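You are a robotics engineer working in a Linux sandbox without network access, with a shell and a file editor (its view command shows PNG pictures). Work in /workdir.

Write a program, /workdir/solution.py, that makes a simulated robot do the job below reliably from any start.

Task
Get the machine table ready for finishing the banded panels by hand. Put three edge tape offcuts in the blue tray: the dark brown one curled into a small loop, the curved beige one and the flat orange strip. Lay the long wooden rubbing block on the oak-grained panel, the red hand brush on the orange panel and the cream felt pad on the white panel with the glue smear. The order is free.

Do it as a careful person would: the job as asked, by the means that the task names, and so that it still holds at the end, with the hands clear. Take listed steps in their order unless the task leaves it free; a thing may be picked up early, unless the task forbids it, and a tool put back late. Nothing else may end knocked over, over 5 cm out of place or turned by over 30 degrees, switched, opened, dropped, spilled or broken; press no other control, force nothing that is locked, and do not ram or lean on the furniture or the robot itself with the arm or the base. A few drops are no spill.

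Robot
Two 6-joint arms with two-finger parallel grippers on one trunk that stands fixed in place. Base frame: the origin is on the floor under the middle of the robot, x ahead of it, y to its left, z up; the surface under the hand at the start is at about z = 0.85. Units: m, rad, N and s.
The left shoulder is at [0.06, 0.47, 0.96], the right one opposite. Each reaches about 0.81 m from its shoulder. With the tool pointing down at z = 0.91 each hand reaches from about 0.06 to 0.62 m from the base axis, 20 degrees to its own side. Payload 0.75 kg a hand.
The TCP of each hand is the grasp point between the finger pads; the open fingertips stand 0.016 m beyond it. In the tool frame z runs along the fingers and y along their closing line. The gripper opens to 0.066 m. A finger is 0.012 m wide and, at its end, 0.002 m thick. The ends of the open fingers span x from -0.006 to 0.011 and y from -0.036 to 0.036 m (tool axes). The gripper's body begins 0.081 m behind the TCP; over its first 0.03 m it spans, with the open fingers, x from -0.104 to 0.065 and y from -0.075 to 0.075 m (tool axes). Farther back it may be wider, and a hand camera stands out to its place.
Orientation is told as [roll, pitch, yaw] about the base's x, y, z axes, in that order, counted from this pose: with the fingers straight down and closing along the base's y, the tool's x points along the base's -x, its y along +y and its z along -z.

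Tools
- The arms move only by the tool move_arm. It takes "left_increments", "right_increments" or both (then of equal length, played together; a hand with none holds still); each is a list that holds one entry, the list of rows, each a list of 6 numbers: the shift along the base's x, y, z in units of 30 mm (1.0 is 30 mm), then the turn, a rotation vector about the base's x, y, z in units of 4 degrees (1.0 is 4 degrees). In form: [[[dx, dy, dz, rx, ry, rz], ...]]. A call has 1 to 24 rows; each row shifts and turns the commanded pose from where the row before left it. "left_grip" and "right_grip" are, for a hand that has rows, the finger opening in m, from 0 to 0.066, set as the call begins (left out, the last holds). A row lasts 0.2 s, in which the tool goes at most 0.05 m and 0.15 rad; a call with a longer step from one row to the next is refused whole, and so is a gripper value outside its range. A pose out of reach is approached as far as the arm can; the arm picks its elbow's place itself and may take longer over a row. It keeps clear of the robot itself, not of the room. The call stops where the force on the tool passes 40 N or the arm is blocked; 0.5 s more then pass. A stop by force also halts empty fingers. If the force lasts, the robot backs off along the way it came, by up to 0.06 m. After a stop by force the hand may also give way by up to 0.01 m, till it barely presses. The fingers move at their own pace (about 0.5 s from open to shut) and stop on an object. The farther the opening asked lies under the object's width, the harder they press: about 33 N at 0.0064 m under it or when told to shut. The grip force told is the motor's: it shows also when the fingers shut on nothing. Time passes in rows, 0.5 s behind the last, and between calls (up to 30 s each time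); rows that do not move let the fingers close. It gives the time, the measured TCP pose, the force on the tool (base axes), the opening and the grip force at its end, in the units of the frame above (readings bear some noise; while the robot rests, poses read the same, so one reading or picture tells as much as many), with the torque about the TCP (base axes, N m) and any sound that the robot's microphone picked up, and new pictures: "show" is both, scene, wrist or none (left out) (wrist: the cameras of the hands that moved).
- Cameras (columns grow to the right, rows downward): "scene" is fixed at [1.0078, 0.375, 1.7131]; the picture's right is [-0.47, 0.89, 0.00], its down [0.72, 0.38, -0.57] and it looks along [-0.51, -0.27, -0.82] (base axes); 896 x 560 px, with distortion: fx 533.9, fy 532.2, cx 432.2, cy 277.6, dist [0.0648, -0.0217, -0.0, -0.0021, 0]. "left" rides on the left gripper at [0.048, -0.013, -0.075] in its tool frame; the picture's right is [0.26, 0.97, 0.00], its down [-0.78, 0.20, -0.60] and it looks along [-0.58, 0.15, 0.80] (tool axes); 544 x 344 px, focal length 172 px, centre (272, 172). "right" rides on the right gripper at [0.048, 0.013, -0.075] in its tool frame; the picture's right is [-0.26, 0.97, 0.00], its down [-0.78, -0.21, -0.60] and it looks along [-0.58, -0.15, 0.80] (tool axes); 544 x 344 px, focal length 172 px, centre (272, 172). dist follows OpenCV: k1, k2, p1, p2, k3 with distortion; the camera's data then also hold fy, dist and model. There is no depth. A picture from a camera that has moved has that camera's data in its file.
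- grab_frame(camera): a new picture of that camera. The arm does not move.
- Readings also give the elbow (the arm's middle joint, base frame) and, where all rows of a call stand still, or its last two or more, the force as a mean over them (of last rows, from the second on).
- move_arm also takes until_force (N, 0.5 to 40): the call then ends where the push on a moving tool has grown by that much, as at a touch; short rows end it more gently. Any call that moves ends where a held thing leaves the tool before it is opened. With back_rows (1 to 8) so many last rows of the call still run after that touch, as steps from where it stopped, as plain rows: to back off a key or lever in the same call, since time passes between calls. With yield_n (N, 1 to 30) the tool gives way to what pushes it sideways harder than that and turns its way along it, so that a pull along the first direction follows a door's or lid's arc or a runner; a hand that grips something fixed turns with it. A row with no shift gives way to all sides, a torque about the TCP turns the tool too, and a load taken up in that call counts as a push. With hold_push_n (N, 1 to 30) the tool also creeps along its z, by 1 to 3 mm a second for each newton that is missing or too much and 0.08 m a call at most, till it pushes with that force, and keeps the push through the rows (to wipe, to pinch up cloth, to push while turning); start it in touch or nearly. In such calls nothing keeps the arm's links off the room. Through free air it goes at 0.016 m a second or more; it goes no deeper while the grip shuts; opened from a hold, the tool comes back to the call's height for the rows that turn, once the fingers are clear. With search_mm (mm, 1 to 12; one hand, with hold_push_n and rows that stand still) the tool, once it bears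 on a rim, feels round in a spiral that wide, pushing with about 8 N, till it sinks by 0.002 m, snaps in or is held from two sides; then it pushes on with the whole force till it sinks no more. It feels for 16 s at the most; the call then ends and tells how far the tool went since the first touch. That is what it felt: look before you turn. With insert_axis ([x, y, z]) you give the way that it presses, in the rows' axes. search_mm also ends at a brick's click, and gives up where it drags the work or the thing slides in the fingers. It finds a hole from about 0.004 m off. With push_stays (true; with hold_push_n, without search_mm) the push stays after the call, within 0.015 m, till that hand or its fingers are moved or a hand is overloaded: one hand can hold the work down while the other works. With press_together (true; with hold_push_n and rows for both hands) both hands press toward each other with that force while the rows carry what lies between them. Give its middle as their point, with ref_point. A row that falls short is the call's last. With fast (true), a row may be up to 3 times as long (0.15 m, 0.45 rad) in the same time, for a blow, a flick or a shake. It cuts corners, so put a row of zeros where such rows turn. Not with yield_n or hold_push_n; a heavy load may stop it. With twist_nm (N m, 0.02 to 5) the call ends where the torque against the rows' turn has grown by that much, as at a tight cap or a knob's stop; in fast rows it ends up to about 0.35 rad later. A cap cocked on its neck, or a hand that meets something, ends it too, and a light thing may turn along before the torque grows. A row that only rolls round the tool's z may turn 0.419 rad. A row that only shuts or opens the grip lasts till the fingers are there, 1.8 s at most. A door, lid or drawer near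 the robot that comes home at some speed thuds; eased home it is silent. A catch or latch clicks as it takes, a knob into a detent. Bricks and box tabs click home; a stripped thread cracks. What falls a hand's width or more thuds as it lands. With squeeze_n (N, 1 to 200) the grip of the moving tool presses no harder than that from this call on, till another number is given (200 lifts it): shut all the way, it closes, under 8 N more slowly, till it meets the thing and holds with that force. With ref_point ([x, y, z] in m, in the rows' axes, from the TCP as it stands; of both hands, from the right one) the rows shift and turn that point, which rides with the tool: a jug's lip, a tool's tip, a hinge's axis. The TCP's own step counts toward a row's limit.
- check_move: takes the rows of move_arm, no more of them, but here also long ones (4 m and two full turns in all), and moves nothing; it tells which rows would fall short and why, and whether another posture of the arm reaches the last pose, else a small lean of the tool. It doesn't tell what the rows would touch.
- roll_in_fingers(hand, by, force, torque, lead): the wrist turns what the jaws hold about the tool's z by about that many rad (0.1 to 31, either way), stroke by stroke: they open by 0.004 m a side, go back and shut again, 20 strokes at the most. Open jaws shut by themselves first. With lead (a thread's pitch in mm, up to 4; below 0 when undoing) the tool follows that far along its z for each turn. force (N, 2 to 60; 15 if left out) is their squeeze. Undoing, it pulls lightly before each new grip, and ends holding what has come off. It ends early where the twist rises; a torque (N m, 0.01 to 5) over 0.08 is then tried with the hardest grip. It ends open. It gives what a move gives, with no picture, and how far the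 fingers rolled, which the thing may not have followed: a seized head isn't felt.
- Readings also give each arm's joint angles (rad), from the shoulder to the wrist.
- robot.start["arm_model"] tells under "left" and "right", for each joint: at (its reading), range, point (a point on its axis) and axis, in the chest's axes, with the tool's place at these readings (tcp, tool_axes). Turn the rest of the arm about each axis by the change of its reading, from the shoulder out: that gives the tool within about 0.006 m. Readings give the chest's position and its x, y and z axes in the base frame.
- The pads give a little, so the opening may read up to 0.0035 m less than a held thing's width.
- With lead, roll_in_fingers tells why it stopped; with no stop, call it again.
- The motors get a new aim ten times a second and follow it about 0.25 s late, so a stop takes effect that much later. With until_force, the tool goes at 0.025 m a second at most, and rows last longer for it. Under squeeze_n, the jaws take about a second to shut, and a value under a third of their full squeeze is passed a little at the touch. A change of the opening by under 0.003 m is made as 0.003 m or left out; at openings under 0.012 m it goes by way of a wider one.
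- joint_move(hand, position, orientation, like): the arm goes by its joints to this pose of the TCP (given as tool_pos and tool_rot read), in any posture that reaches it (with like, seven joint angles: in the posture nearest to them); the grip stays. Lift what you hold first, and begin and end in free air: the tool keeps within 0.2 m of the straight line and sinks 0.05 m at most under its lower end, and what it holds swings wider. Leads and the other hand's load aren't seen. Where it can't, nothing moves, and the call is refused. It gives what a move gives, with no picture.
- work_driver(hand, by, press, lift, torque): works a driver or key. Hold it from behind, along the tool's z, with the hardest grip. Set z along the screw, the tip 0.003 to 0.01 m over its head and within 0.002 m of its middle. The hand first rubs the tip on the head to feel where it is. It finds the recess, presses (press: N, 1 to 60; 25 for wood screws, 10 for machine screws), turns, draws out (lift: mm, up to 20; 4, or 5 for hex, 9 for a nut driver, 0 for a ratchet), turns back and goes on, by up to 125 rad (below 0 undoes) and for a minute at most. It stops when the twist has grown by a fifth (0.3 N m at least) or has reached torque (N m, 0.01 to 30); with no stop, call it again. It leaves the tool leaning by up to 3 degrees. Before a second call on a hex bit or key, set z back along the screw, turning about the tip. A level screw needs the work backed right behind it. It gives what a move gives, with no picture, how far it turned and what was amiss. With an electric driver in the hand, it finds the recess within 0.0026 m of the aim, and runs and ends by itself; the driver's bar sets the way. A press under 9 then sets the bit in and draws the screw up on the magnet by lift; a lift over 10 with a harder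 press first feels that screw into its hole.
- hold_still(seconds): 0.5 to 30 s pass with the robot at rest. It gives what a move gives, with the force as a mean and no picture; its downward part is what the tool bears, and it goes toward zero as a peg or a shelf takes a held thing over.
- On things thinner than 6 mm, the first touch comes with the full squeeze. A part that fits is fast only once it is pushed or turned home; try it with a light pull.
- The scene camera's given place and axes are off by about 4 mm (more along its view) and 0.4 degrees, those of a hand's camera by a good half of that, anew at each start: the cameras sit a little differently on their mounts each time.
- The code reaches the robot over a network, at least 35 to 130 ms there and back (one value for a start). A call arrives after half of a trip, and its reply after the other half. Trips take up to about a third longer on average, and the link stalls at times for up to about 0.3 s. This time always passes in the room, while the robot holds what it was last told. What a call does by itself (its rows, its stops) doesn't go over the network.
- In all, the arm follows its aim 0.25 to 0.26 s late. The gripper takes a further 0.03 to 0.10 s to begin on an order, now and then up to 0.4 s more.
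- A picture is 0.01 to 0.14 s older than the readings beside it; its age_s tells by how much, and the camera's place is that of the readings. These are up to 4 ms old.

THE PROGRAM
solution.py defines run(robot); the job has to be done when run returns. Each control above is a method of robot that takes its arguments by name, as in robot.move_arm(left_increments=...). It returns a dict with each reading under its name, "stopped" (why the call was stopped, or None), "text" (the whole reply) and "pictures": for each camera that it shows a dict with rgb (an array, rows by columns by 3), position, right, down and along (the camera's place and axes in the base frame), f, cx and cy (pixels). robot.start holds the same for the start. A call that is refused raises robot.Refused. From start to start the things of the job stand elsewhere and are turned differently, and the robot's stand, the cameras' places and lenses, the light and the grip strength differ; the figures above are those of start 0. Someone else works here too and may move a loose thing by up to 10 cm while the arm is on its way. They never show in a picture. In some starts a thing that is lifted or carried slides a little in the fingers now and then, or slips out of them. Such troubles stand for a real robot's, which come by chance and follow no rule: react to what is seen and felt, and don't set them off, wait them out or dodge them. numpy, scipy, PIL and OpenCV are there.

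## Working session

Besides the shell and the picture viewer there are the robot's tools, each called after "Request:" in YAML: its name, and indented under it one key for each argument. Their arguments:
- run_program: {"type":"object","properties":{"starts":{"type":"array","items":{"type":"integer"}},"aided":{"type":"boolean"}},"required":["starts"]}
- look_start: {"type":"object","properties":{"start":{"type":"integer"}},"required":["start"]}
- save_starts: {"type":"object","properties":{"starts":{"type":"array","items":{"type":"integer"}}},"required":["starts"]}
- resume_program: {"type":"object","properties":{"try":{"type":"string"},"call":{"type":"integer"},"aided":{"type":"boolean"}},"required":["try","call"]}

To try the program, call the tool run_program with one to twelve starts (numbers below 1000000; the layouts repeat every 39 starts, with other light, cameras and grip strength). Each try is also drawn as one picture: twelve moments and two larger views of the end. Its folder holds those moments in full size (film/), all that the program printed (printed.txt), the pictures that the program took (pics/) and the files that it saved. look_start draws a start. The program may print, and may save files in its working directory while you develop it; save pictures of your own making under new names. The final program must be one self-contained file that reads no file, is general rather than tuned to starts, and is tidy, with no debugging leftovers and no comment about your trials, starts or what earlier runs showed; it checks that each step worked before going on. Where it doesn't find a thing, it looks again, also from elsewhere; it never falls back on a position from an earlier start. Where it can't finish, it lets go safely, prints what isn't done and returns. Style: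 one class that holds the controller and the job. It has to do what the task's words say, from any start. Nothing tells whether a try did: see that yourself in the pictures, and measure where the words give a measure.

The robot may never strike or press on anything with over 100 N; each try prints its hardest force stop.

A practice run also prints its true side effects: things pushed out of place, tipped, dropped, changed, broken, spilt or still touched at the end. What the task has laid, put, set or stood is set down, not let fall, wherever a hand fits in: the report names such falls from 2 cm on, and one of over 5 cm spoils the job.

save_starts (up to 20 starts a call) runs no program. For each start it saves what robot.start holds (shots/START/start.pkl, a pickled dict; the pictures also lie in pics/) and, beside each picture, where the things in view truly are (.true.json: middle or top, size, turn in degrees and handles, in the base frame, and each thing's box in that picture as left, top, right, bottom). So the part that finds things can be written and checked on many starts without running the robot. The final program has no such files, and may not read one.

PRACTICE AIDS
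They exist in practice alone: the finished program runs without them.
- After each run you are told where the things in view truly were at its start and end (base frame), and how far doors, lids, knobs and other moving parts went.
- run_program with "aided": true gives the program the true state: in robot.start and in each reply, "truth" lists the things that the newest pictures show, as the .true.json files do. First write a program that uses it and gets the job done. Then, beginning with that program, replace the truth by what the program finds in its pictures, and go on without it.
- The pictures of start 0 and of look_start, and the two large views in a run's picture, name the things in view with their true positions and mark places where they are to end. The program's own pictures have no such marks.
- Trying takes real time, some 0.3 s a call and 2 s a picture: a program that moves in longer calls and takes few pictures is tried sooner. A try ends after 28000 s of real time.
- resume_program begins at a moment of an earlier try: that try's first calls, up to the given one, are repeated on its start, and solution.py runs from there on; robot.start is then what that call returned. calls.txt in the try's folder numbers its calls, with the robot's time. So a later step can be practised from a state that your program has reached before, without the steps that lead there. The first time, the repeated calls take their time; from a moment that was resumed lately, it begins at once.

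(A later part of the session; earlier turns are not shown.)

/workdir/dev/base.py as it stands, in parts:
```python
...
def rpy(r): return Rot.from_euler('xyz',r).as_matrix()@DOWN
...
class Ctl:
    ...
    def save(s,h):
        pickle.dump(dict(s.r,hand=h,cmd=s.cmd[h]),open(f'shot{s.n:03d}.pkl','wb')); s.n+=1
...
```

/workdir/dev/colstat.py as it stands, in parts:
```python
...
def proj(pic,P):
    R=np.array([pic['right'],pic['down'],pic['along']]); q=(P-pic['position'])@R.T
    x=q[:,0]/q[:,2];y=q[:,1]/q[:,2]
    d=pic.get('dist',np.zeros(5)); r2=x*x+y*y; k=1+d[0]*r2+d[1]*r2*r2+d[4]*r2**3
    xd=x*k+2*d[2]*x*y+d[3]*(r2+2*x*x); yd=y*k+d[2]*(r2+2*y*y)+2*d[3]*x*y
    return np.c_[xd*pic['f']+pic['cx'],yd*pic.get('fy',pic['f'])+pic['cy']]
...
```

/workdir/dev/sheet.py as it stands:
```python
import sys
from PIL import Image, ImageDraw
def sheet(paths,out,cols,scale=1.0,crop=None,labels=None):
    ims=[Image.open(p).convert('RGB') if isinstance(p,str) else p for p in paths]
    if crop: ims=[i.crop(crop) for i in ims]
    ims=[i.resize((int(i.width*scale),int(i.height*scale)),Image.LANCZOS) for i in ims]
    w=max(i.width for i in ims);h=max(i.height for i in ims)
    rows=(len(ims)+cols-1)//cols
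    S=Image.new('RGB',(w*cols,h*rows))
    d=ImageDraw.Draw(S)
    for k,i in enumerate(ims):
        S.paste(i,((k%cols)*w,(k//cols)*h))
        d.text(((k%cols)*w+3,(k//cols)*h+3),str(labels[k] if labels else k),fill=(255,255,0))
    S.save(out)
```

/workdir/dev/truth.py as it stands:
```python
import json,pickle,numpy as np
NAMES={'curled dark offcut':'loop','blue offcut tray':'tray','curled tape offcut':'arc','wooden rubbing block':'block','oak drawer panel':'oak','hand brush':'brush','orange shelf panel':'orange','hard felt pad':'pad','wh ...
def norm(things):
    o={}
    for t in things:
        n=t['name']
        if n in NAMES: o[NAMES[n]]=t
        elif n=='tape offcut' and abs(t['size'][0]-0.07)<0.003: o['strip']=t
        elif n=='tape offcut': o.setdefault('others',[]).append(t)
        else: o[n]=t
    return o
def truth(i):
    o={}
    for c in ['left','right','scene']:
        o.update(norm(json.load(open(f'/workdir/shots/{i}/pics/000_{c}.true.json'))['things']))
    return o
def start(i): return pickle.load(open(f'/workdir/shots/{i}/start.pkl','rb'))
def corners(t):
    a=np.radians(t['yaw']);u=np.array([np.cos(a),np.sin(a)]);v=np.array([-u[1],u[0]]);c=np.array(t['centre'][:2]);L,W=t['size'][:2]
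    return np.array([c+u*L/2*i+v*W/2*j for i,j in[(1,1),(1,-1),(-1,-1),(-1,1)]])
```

View /workdir/view/w.png

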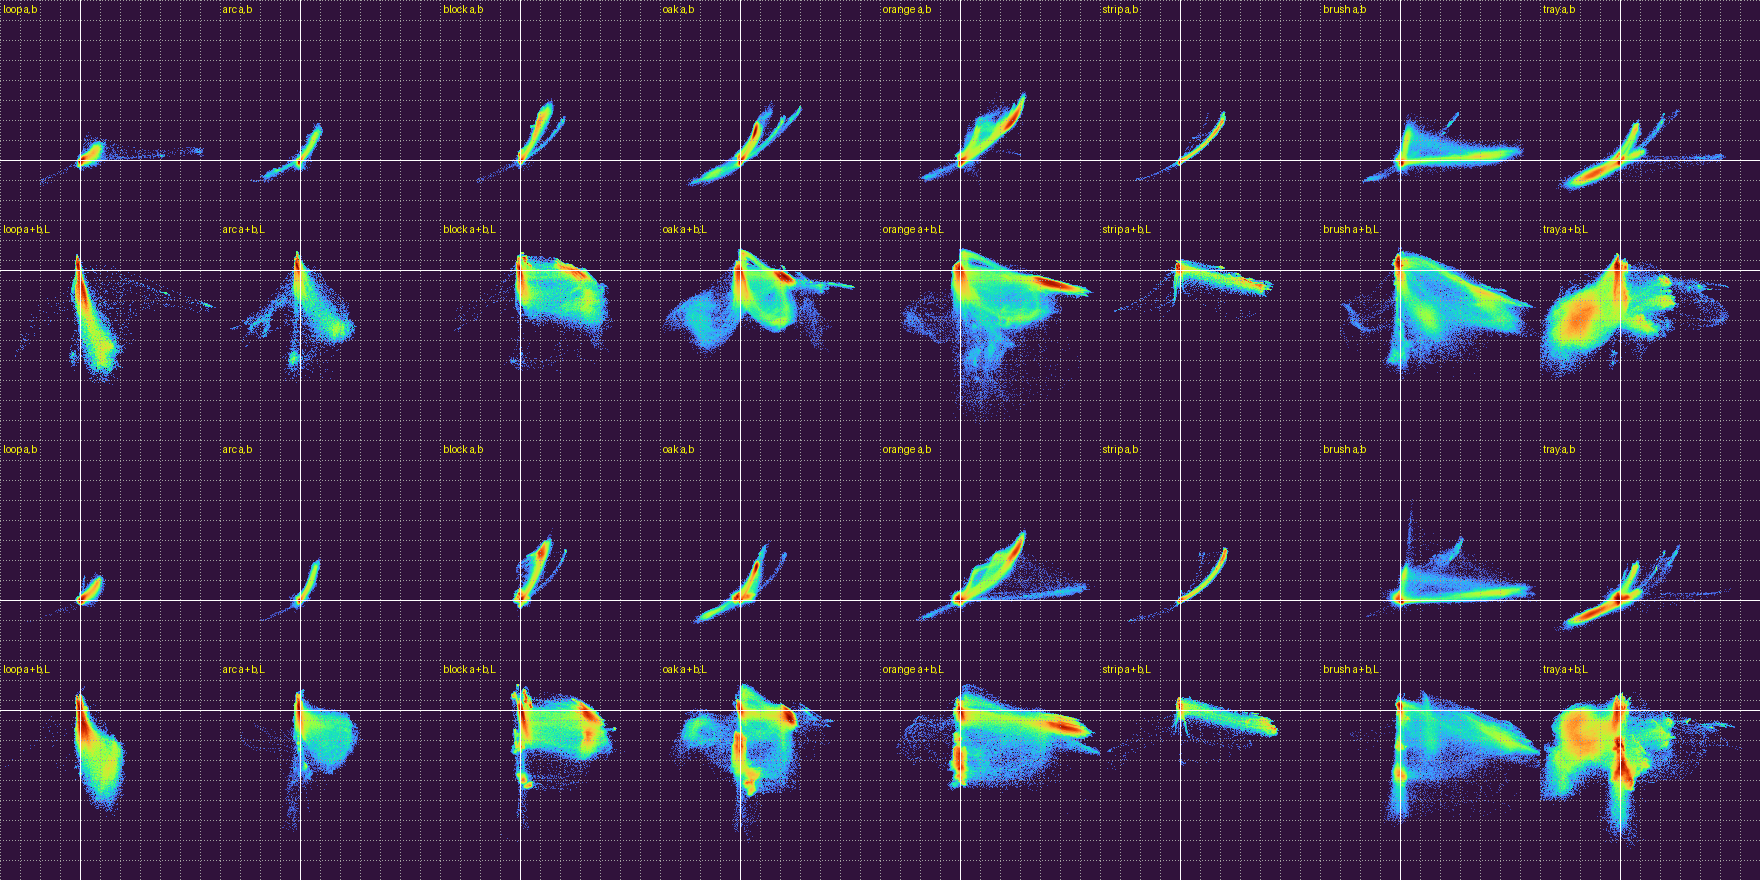

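```bash
cd /workdir; cat > dev/vis.py <<'E'
from types import SimpleNamespace

import cv2
import numpy as np
from scipy.spatial import ConvexHull
from scipy.spatial.transform import Rotation

TABLE = 0.85
UP = np.array([0.0, 0.0, 1.0])
DEG = np.pi / 180


# ---------------------------------------------------------------- poses (4 x 4)

def pose(rotation=np.eye(3), position=(0, 0, 0)):
    out = np.eye(4)
    out[:3, :3], out[:3, 3] = rotation, position
    return out


def turn(vector):
    return Rotation.from_rotvec(vector).as_matrix()


def flat(x, y, yaw, z=TABLE):
    return pose(turn(yaw * UP), (x, y, z))


def apply(frame, points):
    return points @ frame[:3, :3].T + frame[:3, 3]


def nudged(frame, step):
    """The frame shifted by step[:3] and turned about its own origin by step[3:]."""
    return pose(turn(step[3:]) @ frame[:3, :3], frame[:3, 3] + step[:3])


def between(start, end):
    """The step that nudges start into end."""
    spin = Rotation.from_matrix(end[:3, :3] @ start[:3, :3].T).as_rotvec()
    return np.r_[end[:3, 3] - start[:3, 3], spin]


def yaw_of(frame):
    return np.arctan2(frame[1, 0], frame[0, 0])


def unit(vectors):
    return vectors / (np.linalg.norm(vectors, axis=-1, keepdims=True) + 1e-12)


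# ---------------------------------------------------------------- shapes, as convex parts

def rounded(length, width, radius, steps=3):
    """The outline of a rectangle with round corners."""
    points = []
    for k, (sx, sy) in enumerate(((1, 1), (-1, 1), (-1, -1), (1, -1))):
        angles = (k + np.linspace(0, 1, steps)) * np.pi / 2
        middle = np.array([sx * (length / 2 - radius), sy * (width / 2 - radius)])
        points.extend(middle + radius * np.c_[np.cos(angles), np.sin(angles)])
    return np.array(points)


def at_height(outline, z):
    return np.c_[outline, np.full(len(outline), z)]


def slab(length, width, height, bevel=0.0002):
    """A box with bevelled edges, standing on the origin."""
    full, face = rounded(length, width, bevel, 2), rounded(length - 2 * bevel, width - 2 * bevel, 0, 1)
    return np.vstack([at_height(face, 0), at_height(full, bevel),
                      at_height(full, height - bevel), at_height(face, height)])


def wall(line, height, thickness):
    """A thin upright wall along a line, one part for each of its stretches."""
    side = unit(np.gradient(line, axis=0)) @ np.array([[0, 1], [-1, 0]]) * thickness / 2
    parts = []
    for k in range(len(line) - 1):
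        foot = np.vstack([line[k:k + 2] + side[k:k + 2], line[k:k + 2] - side[k:k + 2]])
        parts.append(np.vstack([at_height(foot, 0), at_height(foot, height)]))
    return parts


def bar(*sections):
    """A bar along x through eight-sided sections (x, half width, bottom, top, bevel)."""
    points = []
    for x, half, bottom, top, bevel in sections:
        points.extend((x, y, z + (bottom + top) / 2) for y, z in rounded(2 * half, top - bottom, bevel, 2))
    return np.array(points)


def shape(parts, colour, period, plain=()):
    """Parts that show the colour, and plain ones that only hide things or stand in the way."""
    solids = list(parts) + list(plain)
    faces = [np.unique(ConvexHull(part).equations.round(6), axis=0) for part in solids]
    most = max(len(face) for face in faces)
    planes = np.array([np.resize(face, (most, 4)) for face in faces])
    return SimpleNamespace(parts=list(parts), solids=solids, planes=planes, colour=colour, period=period,
                           points=np.vstack(solids))


def pierced(thing, eye, points, reach, margin=0.0):
    """Which sight lines from the eye pass through the thing, up to reach times the way to the points."""
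    inverse = np.linalg.inv(thing.pose)
    start, rays = apply(inverse, eye), (points - eye) @ inverse[:3, :3].T
    planes = thing.shape.planes
    room = margin - planes[..., :3] @ start - planes[..., 3]
    rate = np.einsum('pfk,nk->npf', planes[..., :3], rays)
    crossing = room / np.where(abs(rate) < 1e-12, 1e-12, rate)
    enter = np.where(rate <= -1e-12, crossing, 0).max(axis=2)
    leave = np.where(rate > -1e-12, crossing, reach).min(axis=2)
    return (np.maximum(enter, 0) < np.minimum(leave, reach)).any(axis=1)


# ---------------------------------------------------------------- pictures

def ramp(values, low, high):
    return np.clip((values - low) / (high - low), 0, 1)


def project(view, points, frame=None):
    frame = view.pose if frame is None else frame
    local = (points - frame[:3, 3]) @ frame[:3, :3]
    depth = local[..., 2:]
    return np.where(depth > 0.01, local[..., :2] / np.maximum(depth, 0.01) * view.focal + view.centre, -1e4)


def sample(image, pixels, outside=0.0):
    """The image's values at pixels, an array of any shape that ends in 2."""
    listed = pixels.reshape(-1, 2).astype(np.float32)
    padded = np.resize(listed, (len(listed) // 1024 + 1, 1024, 2))
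    values = cv2.remap(image, padded, None, cv2.INTER_LINEAR, borderValue=outside)
    return values.reshape(-1, *image.shape[2:])[:len(listed)].reshape(pixels.shape[:-1] + image.shape[2:])


def make_view(picture):
    """A pinhole view with one map for each colour, judged against the colour of the table."""
    rgb = np.asarray(picture['rgb'], np.float32)
    focal = np.array([picture['f'], picture.get('fy', picture['f'])])
    centre = np.array([picture['cx'], picture['cy']]) - 0.5
    clear = np.ones(rgb.shape[:2], np.float32)
    if picture.get('dist') is not None:
        lens = np.array([[focal[0], 0, centre[0]], [0, focal[1], centre[1]], [0, 0, 1]])
        rgb, clear = (cv2.undistort(image, lens, np.asarray(picture['dist'], float)) for image in (rgb, clear))
    axes = Rotation.from_matrix(np.array([picture[k] for k in ('right', 'down', 'along')]).T).as_matrix()
    view = SimpleNamespace(rgb=rgb, focal=focal, centre=centre, pose=pose(axes, picture['position']),
                           clear=cv2.erode(clear, np.ones((3, 3)), borderValue=0), blurred={})
    logs = np.log(cv2.GaussianBlur(rgb, (0, 0), 0.7) + 6)
    tint = np.dstack([logs[..., 0] - logs[..., 1], logs[..., 1] - logs[..., 2], logs.mean(axis=2)])
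    grid = np.mgrid[0.24:0.9:0.005, -0.4:0.6:0.005].reshape(2, -1).T
    tints = sample(tint, project(view, at_height(grid, TABLE)))
    tints = tints[(abs(tints[:, :2]).max(axis=1) < 0.2) & (tints[:, 2] > 4.3)]
    view.table = table_tint(tints)
    view.tint = tint - view.table
    view.colours = colour_maps(view.tint)
    return view


def table_tint(tints):
    """The table is the bluest of the wide, pale surfaces."""
    if len(tints) < 50:
        return np.array([0.03, -0.04, 5.1], np.float32)
    bluest = np.percentile(tints[:, 1], 25)
    return np.median(tints[abs(tints[:, 1] - bluest) < 0.025], axis=0)


def colour_maps(tint):
    red, yellow, light = tint[..., 0], tint[..., 1], tint[..., 2]
    hue, strength = np.arctan2(yellow, red) / DEG, np.hypot(red, yellow)

    def hued(low, high, weakest):
        return ramp(hue, low - 5, low + 5) * ramp(hue, high + 5, high - 5) * ramp(strength, 0.6 * weakest, 1.4 * weakest)

    pale = ramp(strength, 0.24, 0.17) * ramp(light, -1.1, -0.8) * ramp(yellow - abs(red), 0.0, 0.03)
    return {
        'red': hued(-15, 18, 0.3),
        'orange': hued(24, 53, 0.22) * ramp(light, -1.4, -1.0),
        'wood': hued(53, 76, 0.16),
        'beige': hued(48, 78, 0.1),
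        'brown': hued(15, 62, 0.05) * ramp(strength, 0.42, 0.32) * ramp(light, -0.5, -0.9),
        'blue': ramp(-red - 0.5 * yellow, 0.07, 0.17),
        'cream': pale * ramp(yellow, 0.035, 0.075),
        'white': pale * ramp(yellow, 0.015, 0.045) * ramp(light, -0.5, -0.2),
    }


def colour_map(view, colour, blur=0.0):
    if (colour, blur) not in view.blurred:
        image = view.colours[colour].astype(np.float32)
        view.blurred[colour, blur] = cv2.GaussianBlur(image, (0, 0), blur) if blur else image
    return view.blurred[colour, blur]


# ---------------------------------------------------------------- matching shapes to pictures

def contour(view, thing, spacing=0.005):
    """Points on the thing's outline as the camera sees it, each with a point just outside and one inside."""
    eye = view.pose[:3, 3]
    forward = unit(thing.pose[:3, 3] - eye + UP * (thing.pose[2, 3] - eye[2]) * 10)
    across = unit(np.cross(forward, [1.0, 0.0, 0.0]))
    axes = np.array([across, np.cross(forward, across), forward]).T
    points, outward, middles, lengths = [], [], [], []
    for part in thing.shape.parts:
        corners = apply(thing.pose, part)
        local = (corners - eye) @ axes
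        order = cv2.convexHull((local[:, :2] / np.maximum(local[:, 2:], 0.005)).astype(np.float32),
                               returnPoints=False)[:, 0]
        starts, ends = corners[order], corners[np.roll(order, -1)]
        length = np.linalg.norm(ends - starts, axis=1)
        counts = np.round(length / spacing + 0.2).astype(int)
        edge = np.repeat(np.arange(len(order)), counts)
        share = (np.arange(len(edge)) - np.repeat(np.cumsum(counts) - counts, counts) + 0.5) / counts[edge]
        normal = unit(np.cross(starts - eye, ends - eye))
        normal *= -np.sign(normal @ (corners.mean(axis=0) - eye))[:, None]
        points.append(starts[edge] + share[:, None] * (ends - starts)[edge])
        outward.append(normal[edge])
        middles.append((normal @ (eye - corners.mean(axis=0)))[edge])
    points, outward, depth = np.vstack(points), np.vstack(outward), np.concatenate(middles)
    free = ~pierced(thing, eye, points + 0.0012 * outward, 10.0)
    return SimpleNamespace(points=points[free], outward=outward[free], depth=depth[free])


def in_sight(view, points, blockers):
    shown = sample(view.clear, project(view, points)) > 0.99
    for blocker in blockers:
        if shown.any():
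            shown[shown] = ~pierced(blocker, view.pose[:3, 3], points[shown], 0.97, 0.002)
    return shown


def visible_contour(view, thing, blockers, spacing=0.005):
    rim = contour(view, thing, spacing)
    shown = in_sight(view, rim.points, [other for other in blockers if other is not thing])
    return SimpleNamespace(points=rim.points[shown], outward=rim.outward[shown], depth=rim.depth[shown],
                           share=shown.mean() if len(shown) else 0.0)


def flanks(view, rim, gap):
    """Points about gap pixels inside and outside the contour."""
    reach = gap * np.linalg.norm(rim.points - view.pose[:3, 3], axis=1) / view.focal[0]
    return (rim.points - np.minimum(reach, rim.depth)[:, None] * rim.outward,
            rim.points + reach[:, None] * rim.outward)


def find_edges(view, thing, rim, span):
    """For each contour point: its pixel, its normal, how far along that the colour ends, and how clearly."""
    pixels = project(view, rim.points)
    along = unit(project(view, rim.points + 1e-4 * np.cross(rim.outward, unit(rim.points - view.pose[:3, 3]))) - pixels)
    normals = along[:, ::-1] * [1, -1]
    normals *= np.sign(np.sum(normals * (project(view, rim.points + 1e-4 * rim.outward) - pixels), axis=1))[:, None]
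    steps = np.arange(-span - 3, span + 3.1, 0.5)
    line = pixels[:, None] + steps[:, None] * normals[:, None]
    like = sample(colour_map(view, thing.shape.colour), line)
    clear = sample(view.clear, line) > 0.99
    middle = np.arange(6, len(steps) - 6)
    inner = np.max([like[:, middle - k] for k in (2, 3, 4)], axis=0)
    contrast = (inner - (like[:, middle + 2] + like[:, middle + 4]) / 2) * clear[:, middle - 5] * clear[:, middle + 5]
    rgb = sample(view.rgb, line)
    slope = np.linalg.norm(rgb[:, middle + 1] - rgb[:, middle - 1], axis=2)
    merit = np.maximum(contrast, 0) * np.sqrt(slope + 2) * np.exp(-0.5 * (steps[middle] / span) ** 2)
    rows, best = np.arange(len(pixels))[:, None], merit.argmax(axis=1)[:, None]
    near = np.clip(best + np.arange(-3, 4), 0, len(middle) - 1)
    weight = np.maximum(slope[rows, near] - 0.6 * slope[rows, near].max(axis=1, keepdims=True), 1e-6)
    shift = (weight * steps[middle][near]).sum(axis=1) / weight.sum(axis=1)
    return pixels, normals, shift, contrast[rows, best][:, 0]


def refine(view, things, blockers, camera_spread, spans=(10, 6, 4, 3)):
    """Move the camera and the things, each within its spread, until their contours lie on the colour edges."""
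    bodies = [view] + list(things)
    first = [body.pose for body in bodies]
    spread = np.concatenate([camera_spread] + [thing.spread for thing in things]) + 1e-7
    for span in spans:
        rows, shifts, weights, owners = [np.zeros((0, len(spread)))], [[]], [[]], [[]]
        for k, thing in enumerate(things, 1):
            rim = visible_contour(view, thing, blockers)
            thing.share, thing.match = rim.share, 0.0
            if len(rim.points) < 4:
                continue
            pixels, normals, shift, contrast = find_edges(view, thing, rim, span)
            thing.match = np.mean((contrast > 0.3) & (abs(shift) < 1.8))
            pull = np.stack([np.sum((project(view, rim.points + 1e-5 * axis) - pixels) * normals, axis=1)
                             for axis in np.eye(3)], axis=1) / 1e-5
            row = np.zeros((len(pull), len(spread)))
            row[:, :6] = -np.c_[pull, np.cross(rim.points - view.pose[:3, 3], pull)]
            row[:, 6 * k:6 * k + 6] = np.c_[pull, np.cross(rim.points - thing.pose[:3, 3], pull)]
            pixel_steps = 0.005 * view.focal[0] / np.linalg.norm(rim.points - view.pose[:3, 3], axis=1)
            rows.append(row)
            shifts.append(shift)
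            weights.append(ramp(contrast, 0.2, 0.6) * np.minimum(pixel_steps / 8, 1))
        rows, shifts, weights = np.vstack(rows), np.concatenate(shifts), np.concatenate(weights)
        drift = np.concatenate([between(start, body.pose) for start, body in zip(first, bodies)])
        step = np.zeros(len(spread))
        for tolerance in (span, span / 2, span / 3, span / 4):
            robust = weights / (1 + ((shifts - rows @ step) / tolerance) ** 2) ** 2
            normal = (rows * spread).T @ (robust[:, None] * rows * spread) + np.eye(len(spread))
            step = spread * np.linalg.solve(normal, (rows * spread).T @ (robust * shifts) - drift / spread)
        for k, body in enumerate(bodies):
            body.pose = nudged(body.pose, step[6 * k:6 * k + 6])
    view.residual = (shifts - rows @ step, weights)
    return spread * np.sqrt(np.diag(np.linalg.inv(normal)))


def aim_camera(view, things, blockers, limit, step, gap):
    """Turn the camera to where the things' contours fit its picture best."""
    angles = np.arange(-limit, limit + step / 2, step)
    spins = np.array([(a, b, 0) for a in angles for b in angles])
    turns = Rotation.from_rotvec(spins).as_matrix()
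    score = np.zeros(len(spins))
    for thing in things:
        rim = visible_contour(view, thing, blockers, 0.008)
        if len(rim.points) < 4:
            continue
        weight = 1 / np.linalg.norm(rim.points - view.pose[:3, 3], axis=1)
        values = []
        for points in flanks(view, rim, gap):
            local = np.einsum('nk,skj->snj', (points - view.pose[:3, 3]) @ view.pose[:3, :3], turns)
            values.append(sample(colour_map(view, thing.shape.colour, gap / 2), project(view, local, np.eye(4)), np.nan))
        score += np.nan_to_num(values[0] - values[1]) @ weight
    view.pose = view.pose @ pose(turns[score.argmax()])
E
cat > dev/shapes.py <<'E'
from vis import *
def ellipse(a,b,n=20):
    t=np.linspace(0,2*np.pi,n+1); return np.c_[a*np.cos(t),b*np.sin(t)]
def arcline(r,half,y0,n=10):
    t=np.linspace(-half,half,n+1); return np.c_[r*np.sin(t), y0+r*(np.cos(t)-1)]
tr=rounded(0.168,0.118,0.012)
SH=dict(
 block=shape([slab(.17,.032,.032,.002)],'wood',np.pi),
 pad=shape([slab(.085,.055,.025,.002)],'cream',np.pi),
 oak=shape([slab(.26,.14,.018)],'wood',np.pi),
 white=shape([slab(.28,.16,.018)],'white',np.pi),
 orange=shape([slab(.3,.17,.018)],'orange',np.pi),
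 strip=shape([slab(.07,.022,.001)],'orange',np.pi),
 tray=shape(wall(np.vstack([tr,tr[:1]]),.045,.002)+[np.vstack([at_height(tr,0),at_height(tr,.004)])],'blue',np.pi),
 loop=shape(wall(ellipse(.042,.023),.018,.001),'brown',np.pi),
 arc=shape(wall(arcline(.07,.8,.01),.022,.001),'beige',2*np.pi),
 brush=shape([bar((-.01,.016,.05,.07,.003),(.1,.016,.05,.07,.003),(.142,.009,.052,.068,.003)),bar((-.142,.008,.058,.07,.004),(0,.011,.056,.076,.005))],'red',2*np.pi,[bar((0,.018,0,.05,.001),(.135,.018,0,.05,.001))]),
)
def from_truth(T,spread=(0.0005,0.0005,0,0,0,0.005)):
    return {n:SimpleNamespace(name=n,shape=SH[n],pose=flat(*T[n]['centre'][:2],np.radians(T[n]['yaw']),T[n]['foot_top_z'][0]),spread=np.array(spread)) for n in SH if n in T}
def draw(view,things,blockers=(),scale=2,extra=()):
    im=cv2.resize(np.clip(view.rgb,0,255).astype(np.uint8),None,fx=scale,fy=scale,interpolation=cv2.INTER_CUBIC)
    for t in things:
        rim=visible_contour(view,t,blockers,0.003)
        for u in project(view,rim.points): cv2.circle(im,tuple(np.round((u+.5)*scale*8-4).astype(int)),5,(0,255,0),-1,cv2.LINE_AA,3)
    for P in extra:
        for u in project(view,np.atleast_2d(P)): cv2.circle(im,tuple(np.round((u+.5)*scale*8-4).astype(int)),10,(255,0,255),-1,cv2.LINE_AA,3)
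    from PIL import Image
    return Image.fromarray(im)
E
cat > dev/t1.py <<'E'
import sys,pickle,glob,time; sys.path.insert(0,'/workdir/dev')
from shapes import *
from truth import *
from sheet import sheet
np.set_printoptions(precision=1,suppress=True,linewidth=200)
T=truth(4); ims=[]
for k,f in enumerate(sorted(glob.glob('runs/004_start4/shot*.pkl'))):
    d=pickle.load(open(f,'rb')); h=d['hand']; t0=time.time()
    v=make_view(d['pictures'][h]); th=from_truth(T); p0=v.pose.copy()
    use=[th[n] for n in 'block pad oak white orange strip tray'.split()]
    aim_camera(v,use,th.values(),9*DEG,1.5*DEG,6)
    s=refine(v,use,th.values(),np.array([.01]*3+[.05]*3))
    e=between(p0,v.pose); r,w=v.residual
    print(k,h,np.array(d[h+'_tool_pos'])*1000,'dp',e[:3]*1000,'dr',e[3:]/DEG,'sd',s[:3]*1000,s[3:6]/DEG,{t.name:round(float(t.match),1) for t in use if t.share>.1},round(time.time()-t0,2))
    ims.append(draw(v,th.values(),th.values()))
k=[1,3,10,13,18,20]
sheet([ims[i] for i in k],'view/w.png',2,0.85,labels=k)
E
python3 dev/t1.py
```

```text
0 right [ 260.  -172.4  967. ] dp [ 4.8 -3.7  7.2] dr [0.8 3.9 0.3] sd [0.7 0.8 1.2] [0.2 0.2 0.1] {'block': 1.0, 'pad': 0.9, 'oak': 0.8, 'white': 0.4, 'orange': 0.0, 'strip': 1.0, 'tray': 0.2} 0.13
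1 right [ 261.4 -171.5  970.3] dp [ 2.1 -3.5  4.4] dr [0.8 3.7 0.2] sd [0.9 0.8 1. ] [0.1 0.2 0.1] {'block': 1.0, 'pad': 0.8, 'oak': 0.3, 'white': 0.8, 'orange': 0.5, 'strip': 0.4, 'tray': 0.7} 0.11
2 right [ 425.2 -210.7  968.4] dp [ 3.6 -2.2  4.3] dr [1.4 3.  0.5] sd [0.7 0.8 0.6] [0.2 0.2 0.1] {'block': 1.0, 'oak': 0.5, 'white': 0.6, 'orange': 0.0, 'strip': 0.6, 'tray': 0.5} 0.1
3 right [ 424.2 -211.7  967.6] dp [ 2.1 -4.2  3.8] dr [2.  3.2 0.5] sd [0.8 0.5 0.5] [0.1 0.2 0.1] {'block': 0.9, 'pad': 0.8, 'oak': 0.6, 'white': 1.0, 'orange': 0.7, 'strip': 1.0, 'tray': 1.0} 0.1
4 right [ 516.6 -145.2  920.4] dp [ 5.6 -6.9  5.5] dr [2.  3.4 1.2] sd [0.5 0.4 0.5] [0.1 0.1 0.1] {'block': 0.9, 'oak': 0.7, 'white': 0.5, 'strip': 1.0, 'tray': 0.5} 0.08
5 right [ 515.3 -143.9  918.5] dp [ 3.7 -6.4  4.1] dr [2.  3.1 1.4] sd [0.5 0.4 0.5] [0.1 0.2 0.1] {'block': 1.0, 'oak': 0.8, 'white': 0.3, 'orange': 0.5, 'strip': 1.0, 'tray': 0.4} 0.09
6 right [ 515.2 -145.3  918.3] dp [ 3.7 -7.7  3.4] dr [2.5 2.8 1.4] sd [0.5 0.5 0.4] [0.1 0.1 0.1] {'block': 1.0, 'pad': 0.1, 'oak': 0.5, 'orange': 0.2, 'strip': 1.0, 'tray': 1.0} 0.1
7 right [ 473.5 -341.1  912.9] dp [ 4.6 -0.9  5.8] dr [ 2.2  2.7 -0.2] sd [1.2 1.1 0.3] [0.3 0.2 0.2] {'block': 0.9, 'oak': 0.0, 'white': 0.7, 'strip': 0.8} 0.06
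8 right [463.1 -54.9 906.9] dp [ 6.3 -6.6  8. ] dr [1.4 3.8 1.2] sd [0.6 0.7 0.4] [0.1 0.1 0.2] {'block': 0.6, 'oak': 0.6, 'white': 0.2, 'orange': 0.0, 'strip': 0.5, 'tray': 0.6} 0.08
9 right [462.2 -53.3 912.5] dp [ 5.  -6.5  5.2] dr [1.3 3.5 1.3] sd [0.5 0.6 0.3] [0.1 0.1 0.1] {'oak': 0.7, 'orange': 0.7, 'strip': 1.0, 'tray': 0.6} 0.08
10 left [326.7  39.9 937.1] dp [5.1 3.9 4.2] dr [-0.1  2.9  0.9] sd [0.8 1.3 1. ] [0.1 0.2 0.2] {'block': 0.1, 'oak': 0.5, 'white': 0.0, 'orange': 0.5, 'strip': 0.7, 'tray': 0.6} 0.09
11 left [328.8  39.7 937.6] dp [0.4 4.6 4.6] dr [-0.1  2.9  1. ] sd [0.9 1.  0.7] [0.1 0.1 0.2] {'block': 0.9, 'pad': 0.1, 'oak': 0.7, 'white': 0.6, 'orange': 0.1, 'strip': 1.0, 'tray': 0.8} 0.1
12 left [329.3  39.2 937.3] dp [0.6 7.1 1.6] dr [-0.1  3.1  1. ] sd [0.9 0.9 1.2] [0.2 0.2 0.2] {'block': 0.6, 'pad': 1.0, 'oak': 0.1, 'white': 0.4, 'strip': 0.0, 'tray': 0.6} 0.08
13 left [308.  183.8 938.6] dp [3.2 0.9 2.4] dr [-0.3  2.7  1.4] sd [2.2 2.7 2.8] [0.4 0.3 0.3] {'oak': 0.2, 'orange': 1.0, 'tray': 0.1} 0.07
14 left [309.2 183.4 939.9] dp [0.6 7.  0.6] dr [-0.9  2.8  1.1] sd [1.3 1.4 1. ] [0.1 0.2 0.2] {'block': 0.8, 'pad': 0.1, 'oak': 1.0, 'white': 0.6, 'orange': 0.1, 'tray': 1.0} 0.1
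15 left [309.5 183.6 939.2] dp [-4.9 10.1 -4.5] dr [-1.3  2.6  1.6] sd [2.4 1.  2.3] [0.3 0.3 0.3] {'block': 0.5, 'pad': 1.0, 'oak': 0.1, 'white': 0.4, 'tray': 0.4} 0.08
16 left [ 371.7  322.5 1006.3] dp [ 1.5  2.9 -1.1] dr [-1.7  2.   0.5] sd [1.8 3.  2. ] [0.4 0.3 0.3] {'oak': 0.4, 'orange': 0.5, 'tray': 0.5} 0.06
17 left [ 370.8  322.7 1009.4] dp [-0.9  5.3  0.9] dr [-1.9  2.5  0.6] sd [1.7 1.6 1.7] [0.2 0.2 0.2] {'block': 0.4, 'pad': 0.4, 'oak': 1.0, 'white': 0.5, 'orange': 0.7, 'tray': 0.9} 0.1
18 left [ 369.6  323.1 1010.1] dp [-3.2  5.5  0.7] dr [-1.7  2.7  1. ] sd [1.5 1.2 1.7] [0.2 0.2 0.2] {'block': 0.6, 'pad': 1.0, 'oak': 0.5, 'white': 0.5, 'orange': 1.0, 'tray': 0.5} 0.1
19 left [ 373.2  321.7 1048.1] dp [-1.4 -5.  -2.1] dr [0.8 1.1 2.9] sd [8.8 7.7 9.2] [1.2 1.4 0.8] {'orange': 0.7} 0.04
20 left [449.3  64.  959.9] dp [5.4 5.6 4.5] dr [-0.8  3.   0.2] sd [0.6 0.8 0.4] [0.1 0.1 0.1] {'block': 0.4, 'oak': 0.5, 'white': 0.0, 'orange': 0.5, 'strip': 0.0, 'tray': 0.9} 0.09
```

View /workdir/view/w.png

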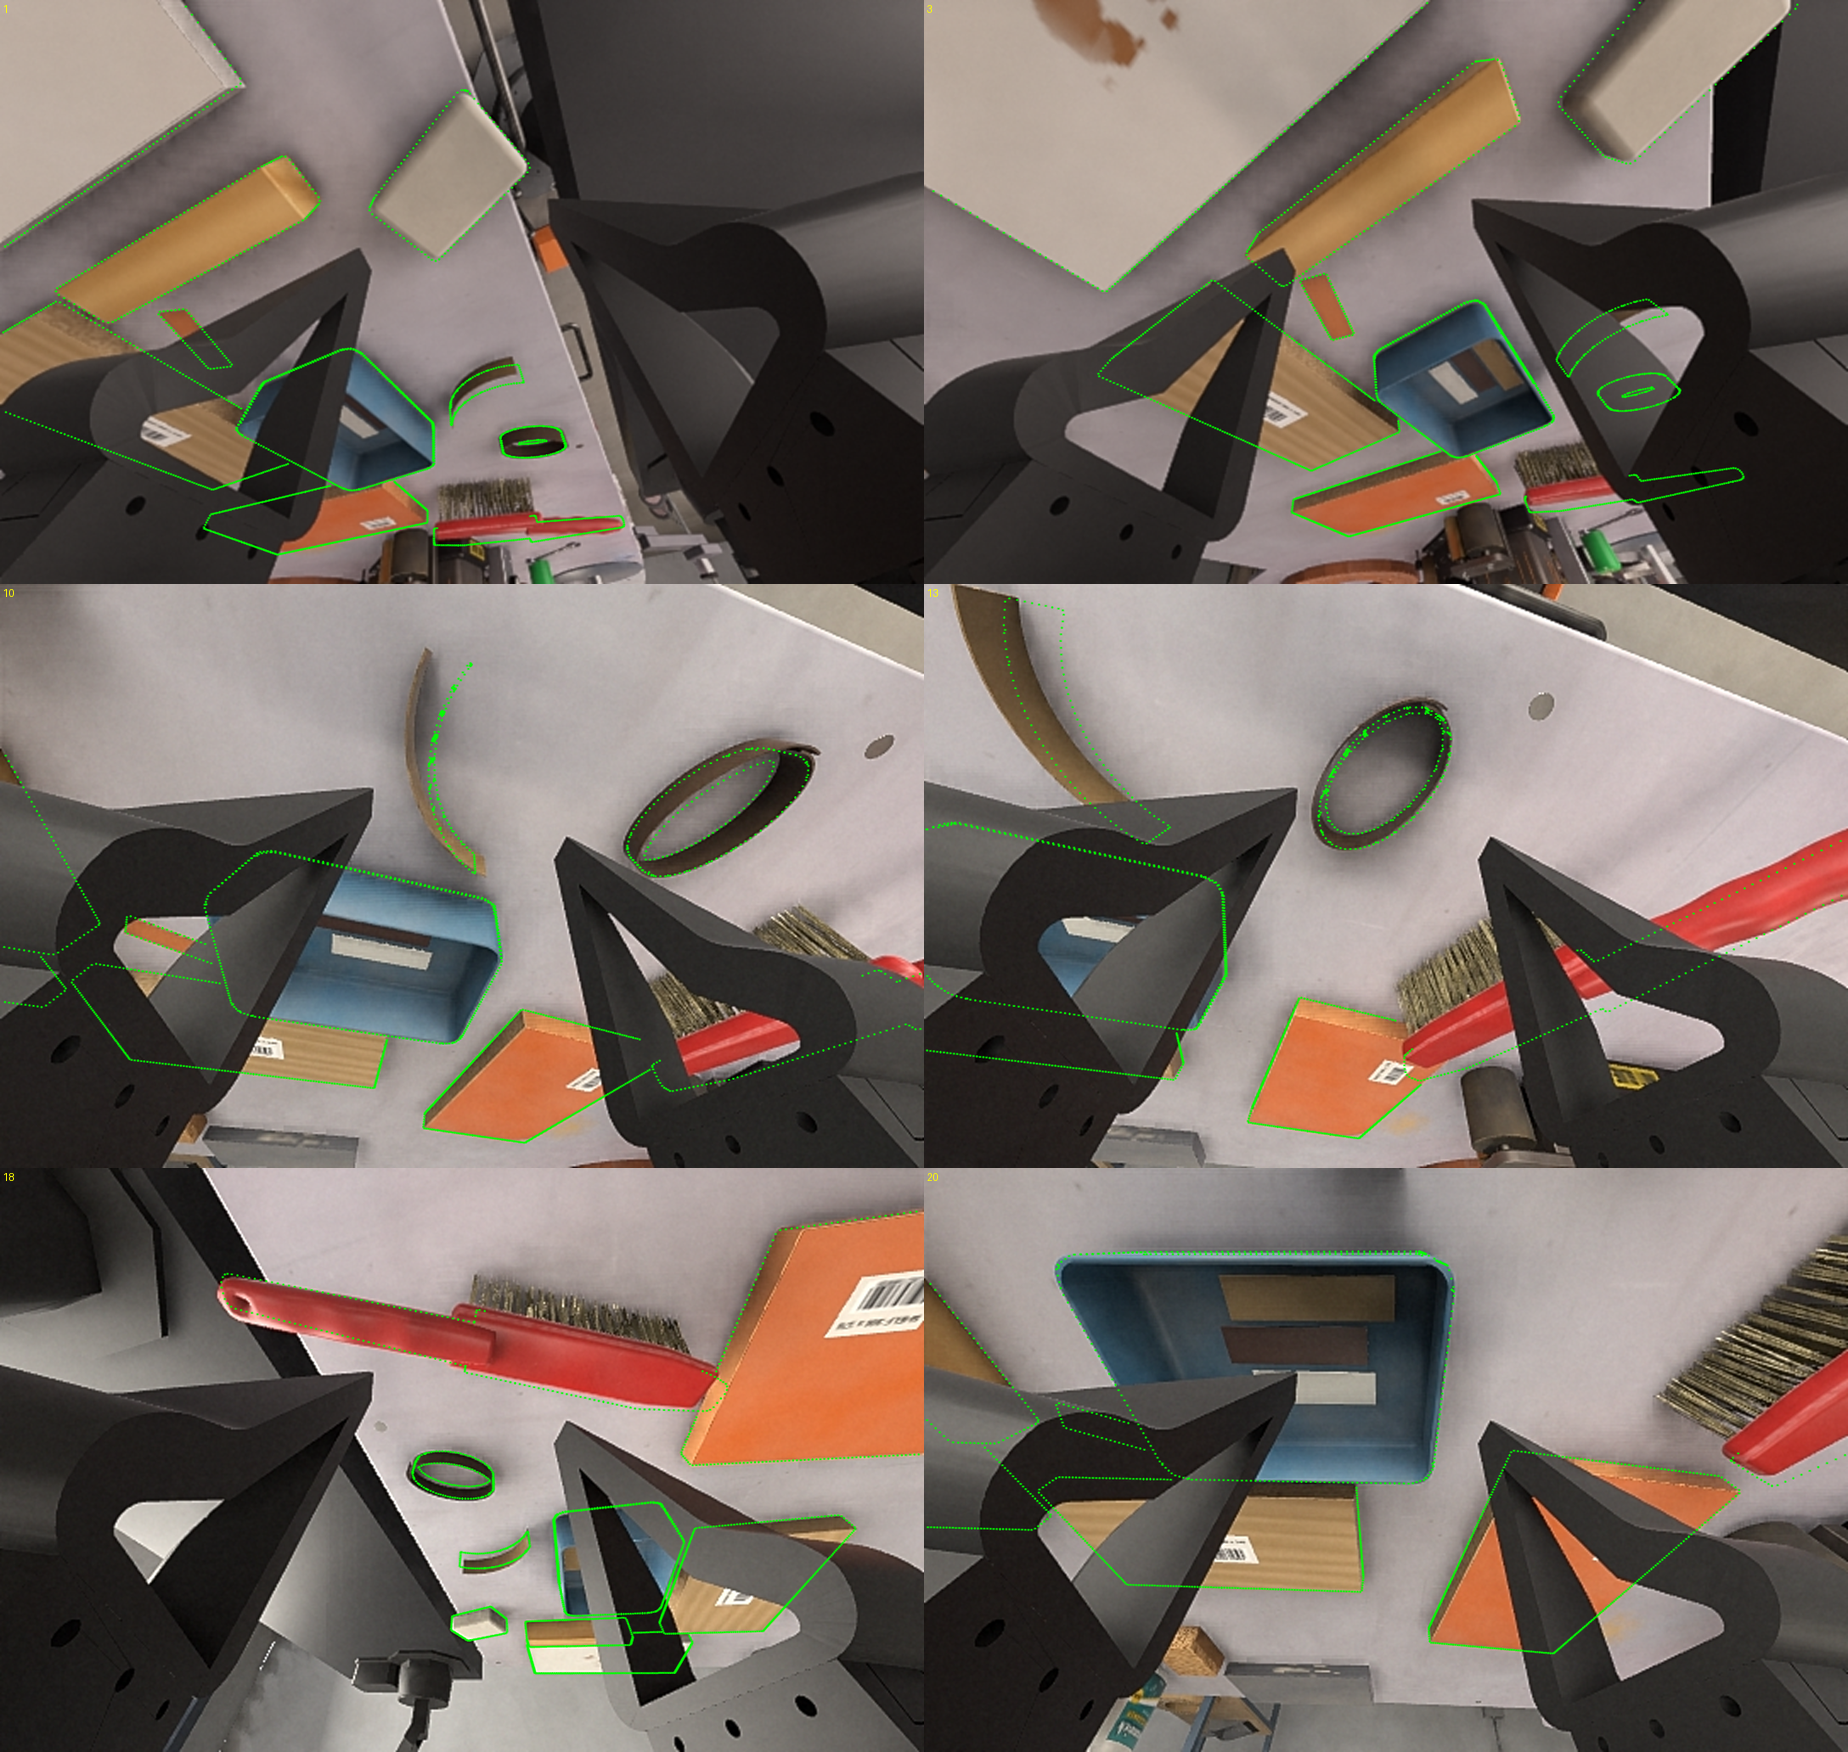

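```bash
cd /workdir; cat > dev/t2.py <<'E'
import sys,pickle,glob,time,json; sys.path.insert(0,'/workdir/dev')
from shapes import *
from truth import *
from base import rpy
from sheet import sheet
from PIL import Image,ImageDraw
np.set_printoptions(precision=4,suppress=True,linewidth=200)
for i in (0,1,2):
  s=start(i)
  for h in('left','right'):
    v=make_view(s['pictures'][h]); Tt=pose(rpy(s[h+'_tool_rot']),s[h+'_tool_pos']); print(h,(np.linalg.inv(Tt)@v.pose)[:3].ravel())
# median finger picture over starts
ims=[]
for h in('right',):
    for i in (3,10):
        im=Image.fromarray(start(i)['pictures'][h]['rgb']).crop((190,100,370,200)).resize((900,500),Image.BICUBIC); ims.append(im)
for n in('058','061'):
    ims.append(Image.open(f'runs/003_start0/pics/{n}_right.png').crop((190,100,370,200)).resize((900,500),Image.BICUBIC))
for im in ims:
    d=ImageDraw.Draw(im)
    for x in range(190,370,10): d.line([((x-190+.5)*5,0),((x-190+.5)*5,8)],fill='yellow'); d.text(((x-190)*5,10),str(x),fill='yellow')
    for y in range(100,200,10): d.line([(0,(y-100+.5)*5),(8,(y-100+.5)*5)],fill='yellow'); d.text((10,(y-100)*5),str(y),fill='yellow')
sheet(ims,'view/w.png',2,1)
E
python3 dev/t2.py
```

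```text
left [ 0.2553 -0.7759 -0.5768  0.0476  0.9669  0.2049  0.1523 -0.0123  0.     -0.5966  0.8025 -0.0749]
right [-0.2556 -0.7761 -0.5765  0.048   0.9668 -0.2055 -0.1521  0.012  -0.0004 -0.5962  0.8028 -0.0753]
left [ 0.2566 -0.7752 -0.5773  0.0472  0.9665  0.2064  0.1524 -0.0122  0.001  -0.5971  0.8022 -0.0747]
right [-0.2567 -0.7756 -0.5766  0.0477  0.9665 -0.2052 -0.1543  0.0127  0.0013 -0.5969  0.8023 -0.0752]
left [ 0.2569 -0.777  -0.5748  0.0473  0.9664  0.2065  0.1529 -0.0124 -0.0001 -0.5947  0.8039 -0.0748]
right [-0.2568 -0.7763 -0.5757  0.0479  0.9665 -0.206  -0.1533  0.013   0.0004 -0.5957  0.8032 -0.0756]
```

View /workdir/view/w.png

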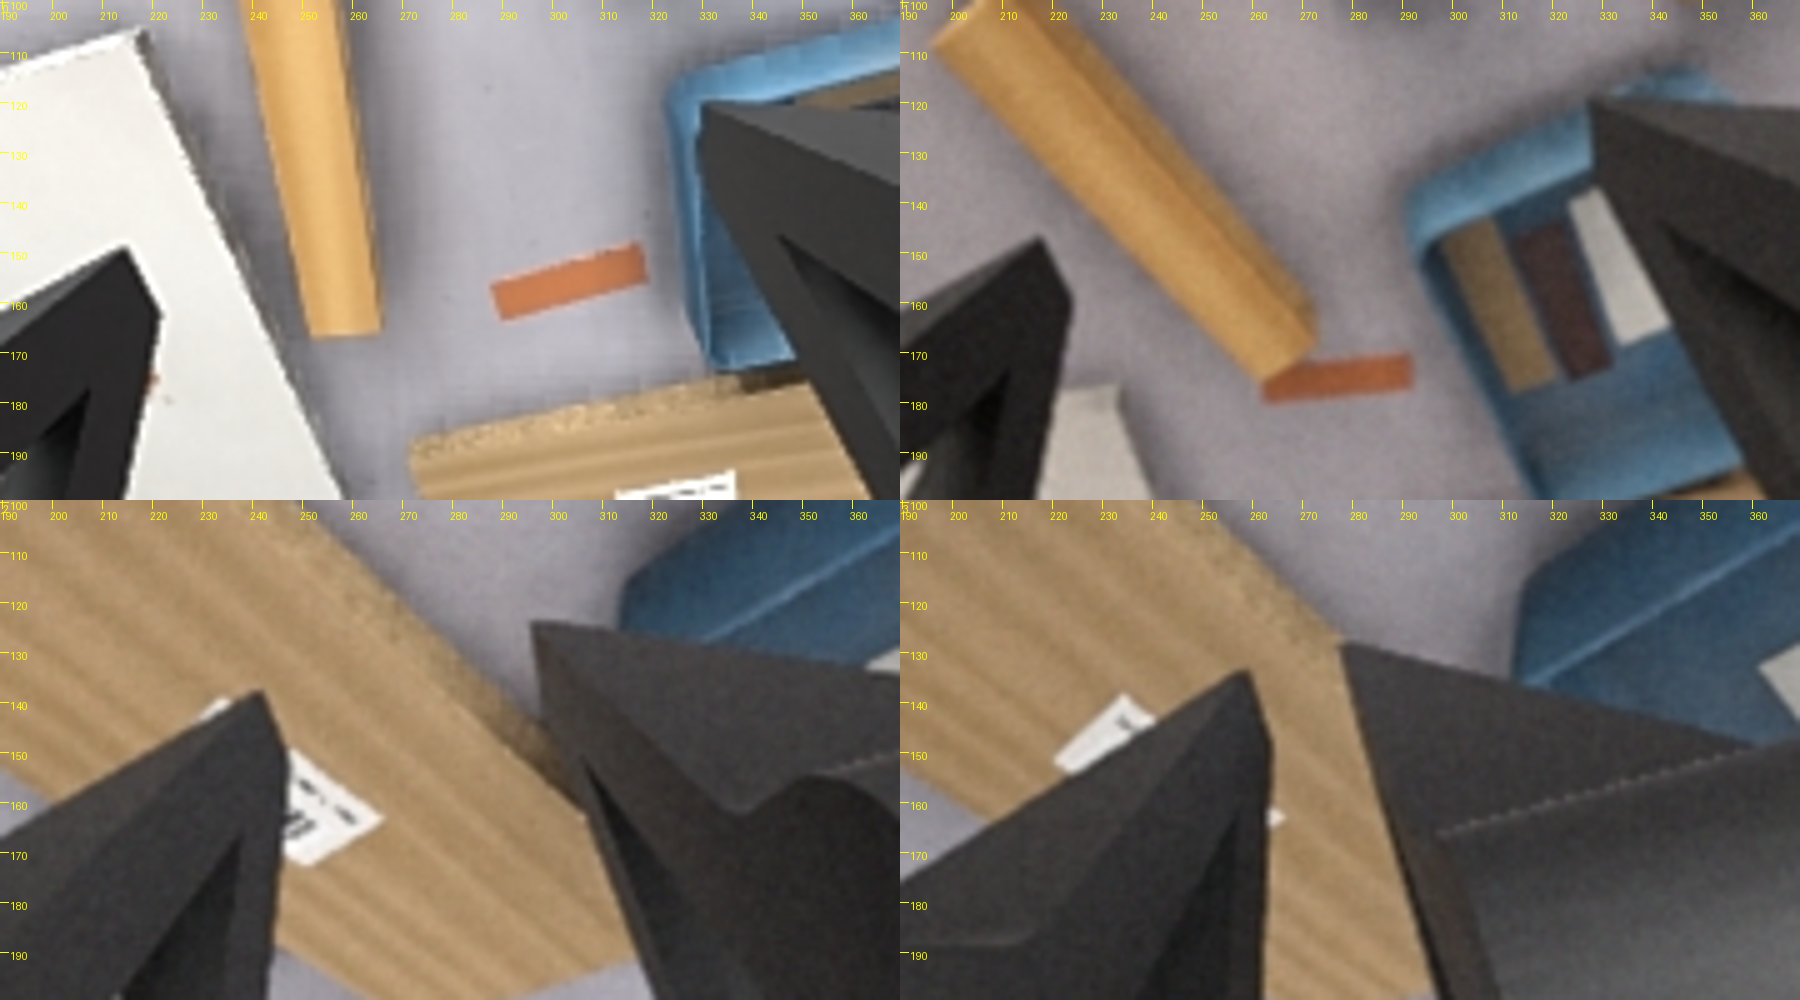

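```bash
cd /workdir; cat > dev/t3.py <<'E'
import sys,pickle,glob,time,json; sys.path.insert(0,'/workdir/dev')
from shapes import *
from truth import *
from base import rpy
from sheet import sheet
from PIL import Image,ImageDraw
np.set_printoptions(precision=4,suppress=True,linewidth=200)
M={}
for h in('left','right'):
    A=[]
    for i in range(39):
        s=start(i); p=s['pictures'][h]; P=pose(np.array([p[k] for k in('right','down','along')]).T,p['position'])
        A.append(np.linalg.inv(pose(rpy(s[h+'_tool_rot']),s[h+'_tool_pos']))@P)
    M[h]=np.mean(A,0); print(h,M[h][:3],np.std(A,0)[:3,3])
m=M['right']
def bp(u,y):
    d=m[:3,:3]@np.array([(u[0]-271.5)/172.3,(u[1]-171.5)/172.3,1]); t=(y-m[1,3])/d[1]; return m[:3,3]+t*d
def bz(u,z):
    d=m[:3,:3]@np.array([(u[0]-271.5)/172.3,(u[1]-171.5)/172.3,1]); t=(z-m[2,3])/d[2]; return m[:3,3]+t*d
for u,y in (((215.5,148),-.033),((222.5,161),-.033),((329,119.5),.033),((329,133),.033)): print(bp(u,y),bz(u,.016))
# mean finger picture (median over starts)
med=np.median([start(i)['pictures']['right']['rgb'] for i in range(39)],0).astype(np.uint8)
im=Image.fromarray(med).resize((1632,1032),Image.BICUBIC); im=im.point(lambda x:int(255*(x/255)**.6)); d=ImageDraw.Draw(im)
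for x in range(0,544,20): d.line([((x+.5)*3,0),((x+.5)*3,1032)],fill=(120,120,0)); d.text((x*3+3,2),str(x),fill='yellow')
for y in range(0,344,20): d.line([(0,(y+.5)*3),(1632,(y+.5)*3)],fill=(120,120,0)); d.text((3,y*3+3),str(y),fill='yellow')
im.crop((0,270,1632,1032)).save('view/w.png')
E
python3 dev/t3.py
```

```text
left [[ 0.2559 -0.7757 -0.5769  0.0476]
 [ 0.9667  0.2054  0.1527 -0.0125]
 [ 0.0001 -0.5968  0.8024 -0.0746]] [0.0004 0.0003 0.0002]
right [[-0.2561 -0.7757 -0.5768  0.0477]
 [ 0.9666 -0.2055 -0.1528  0.0126]
 [ 0.     -0.5967  0.8025 -0.0754]] [0.0004 0.0003 0.0002]
[ 0.0074 -0.033   0.0163] [ 0.0076 -0.0328  0.016 ]
[-0.0024 -0.033   0.0167] [-0.0021 -0.0327  0.016 ]
[0.01   0.033  0.0111] [0.0079 0.0342 0.016 ]
[0.0014 0.033  0.0131] [-0.0001  0.0337  0.016 ]
```

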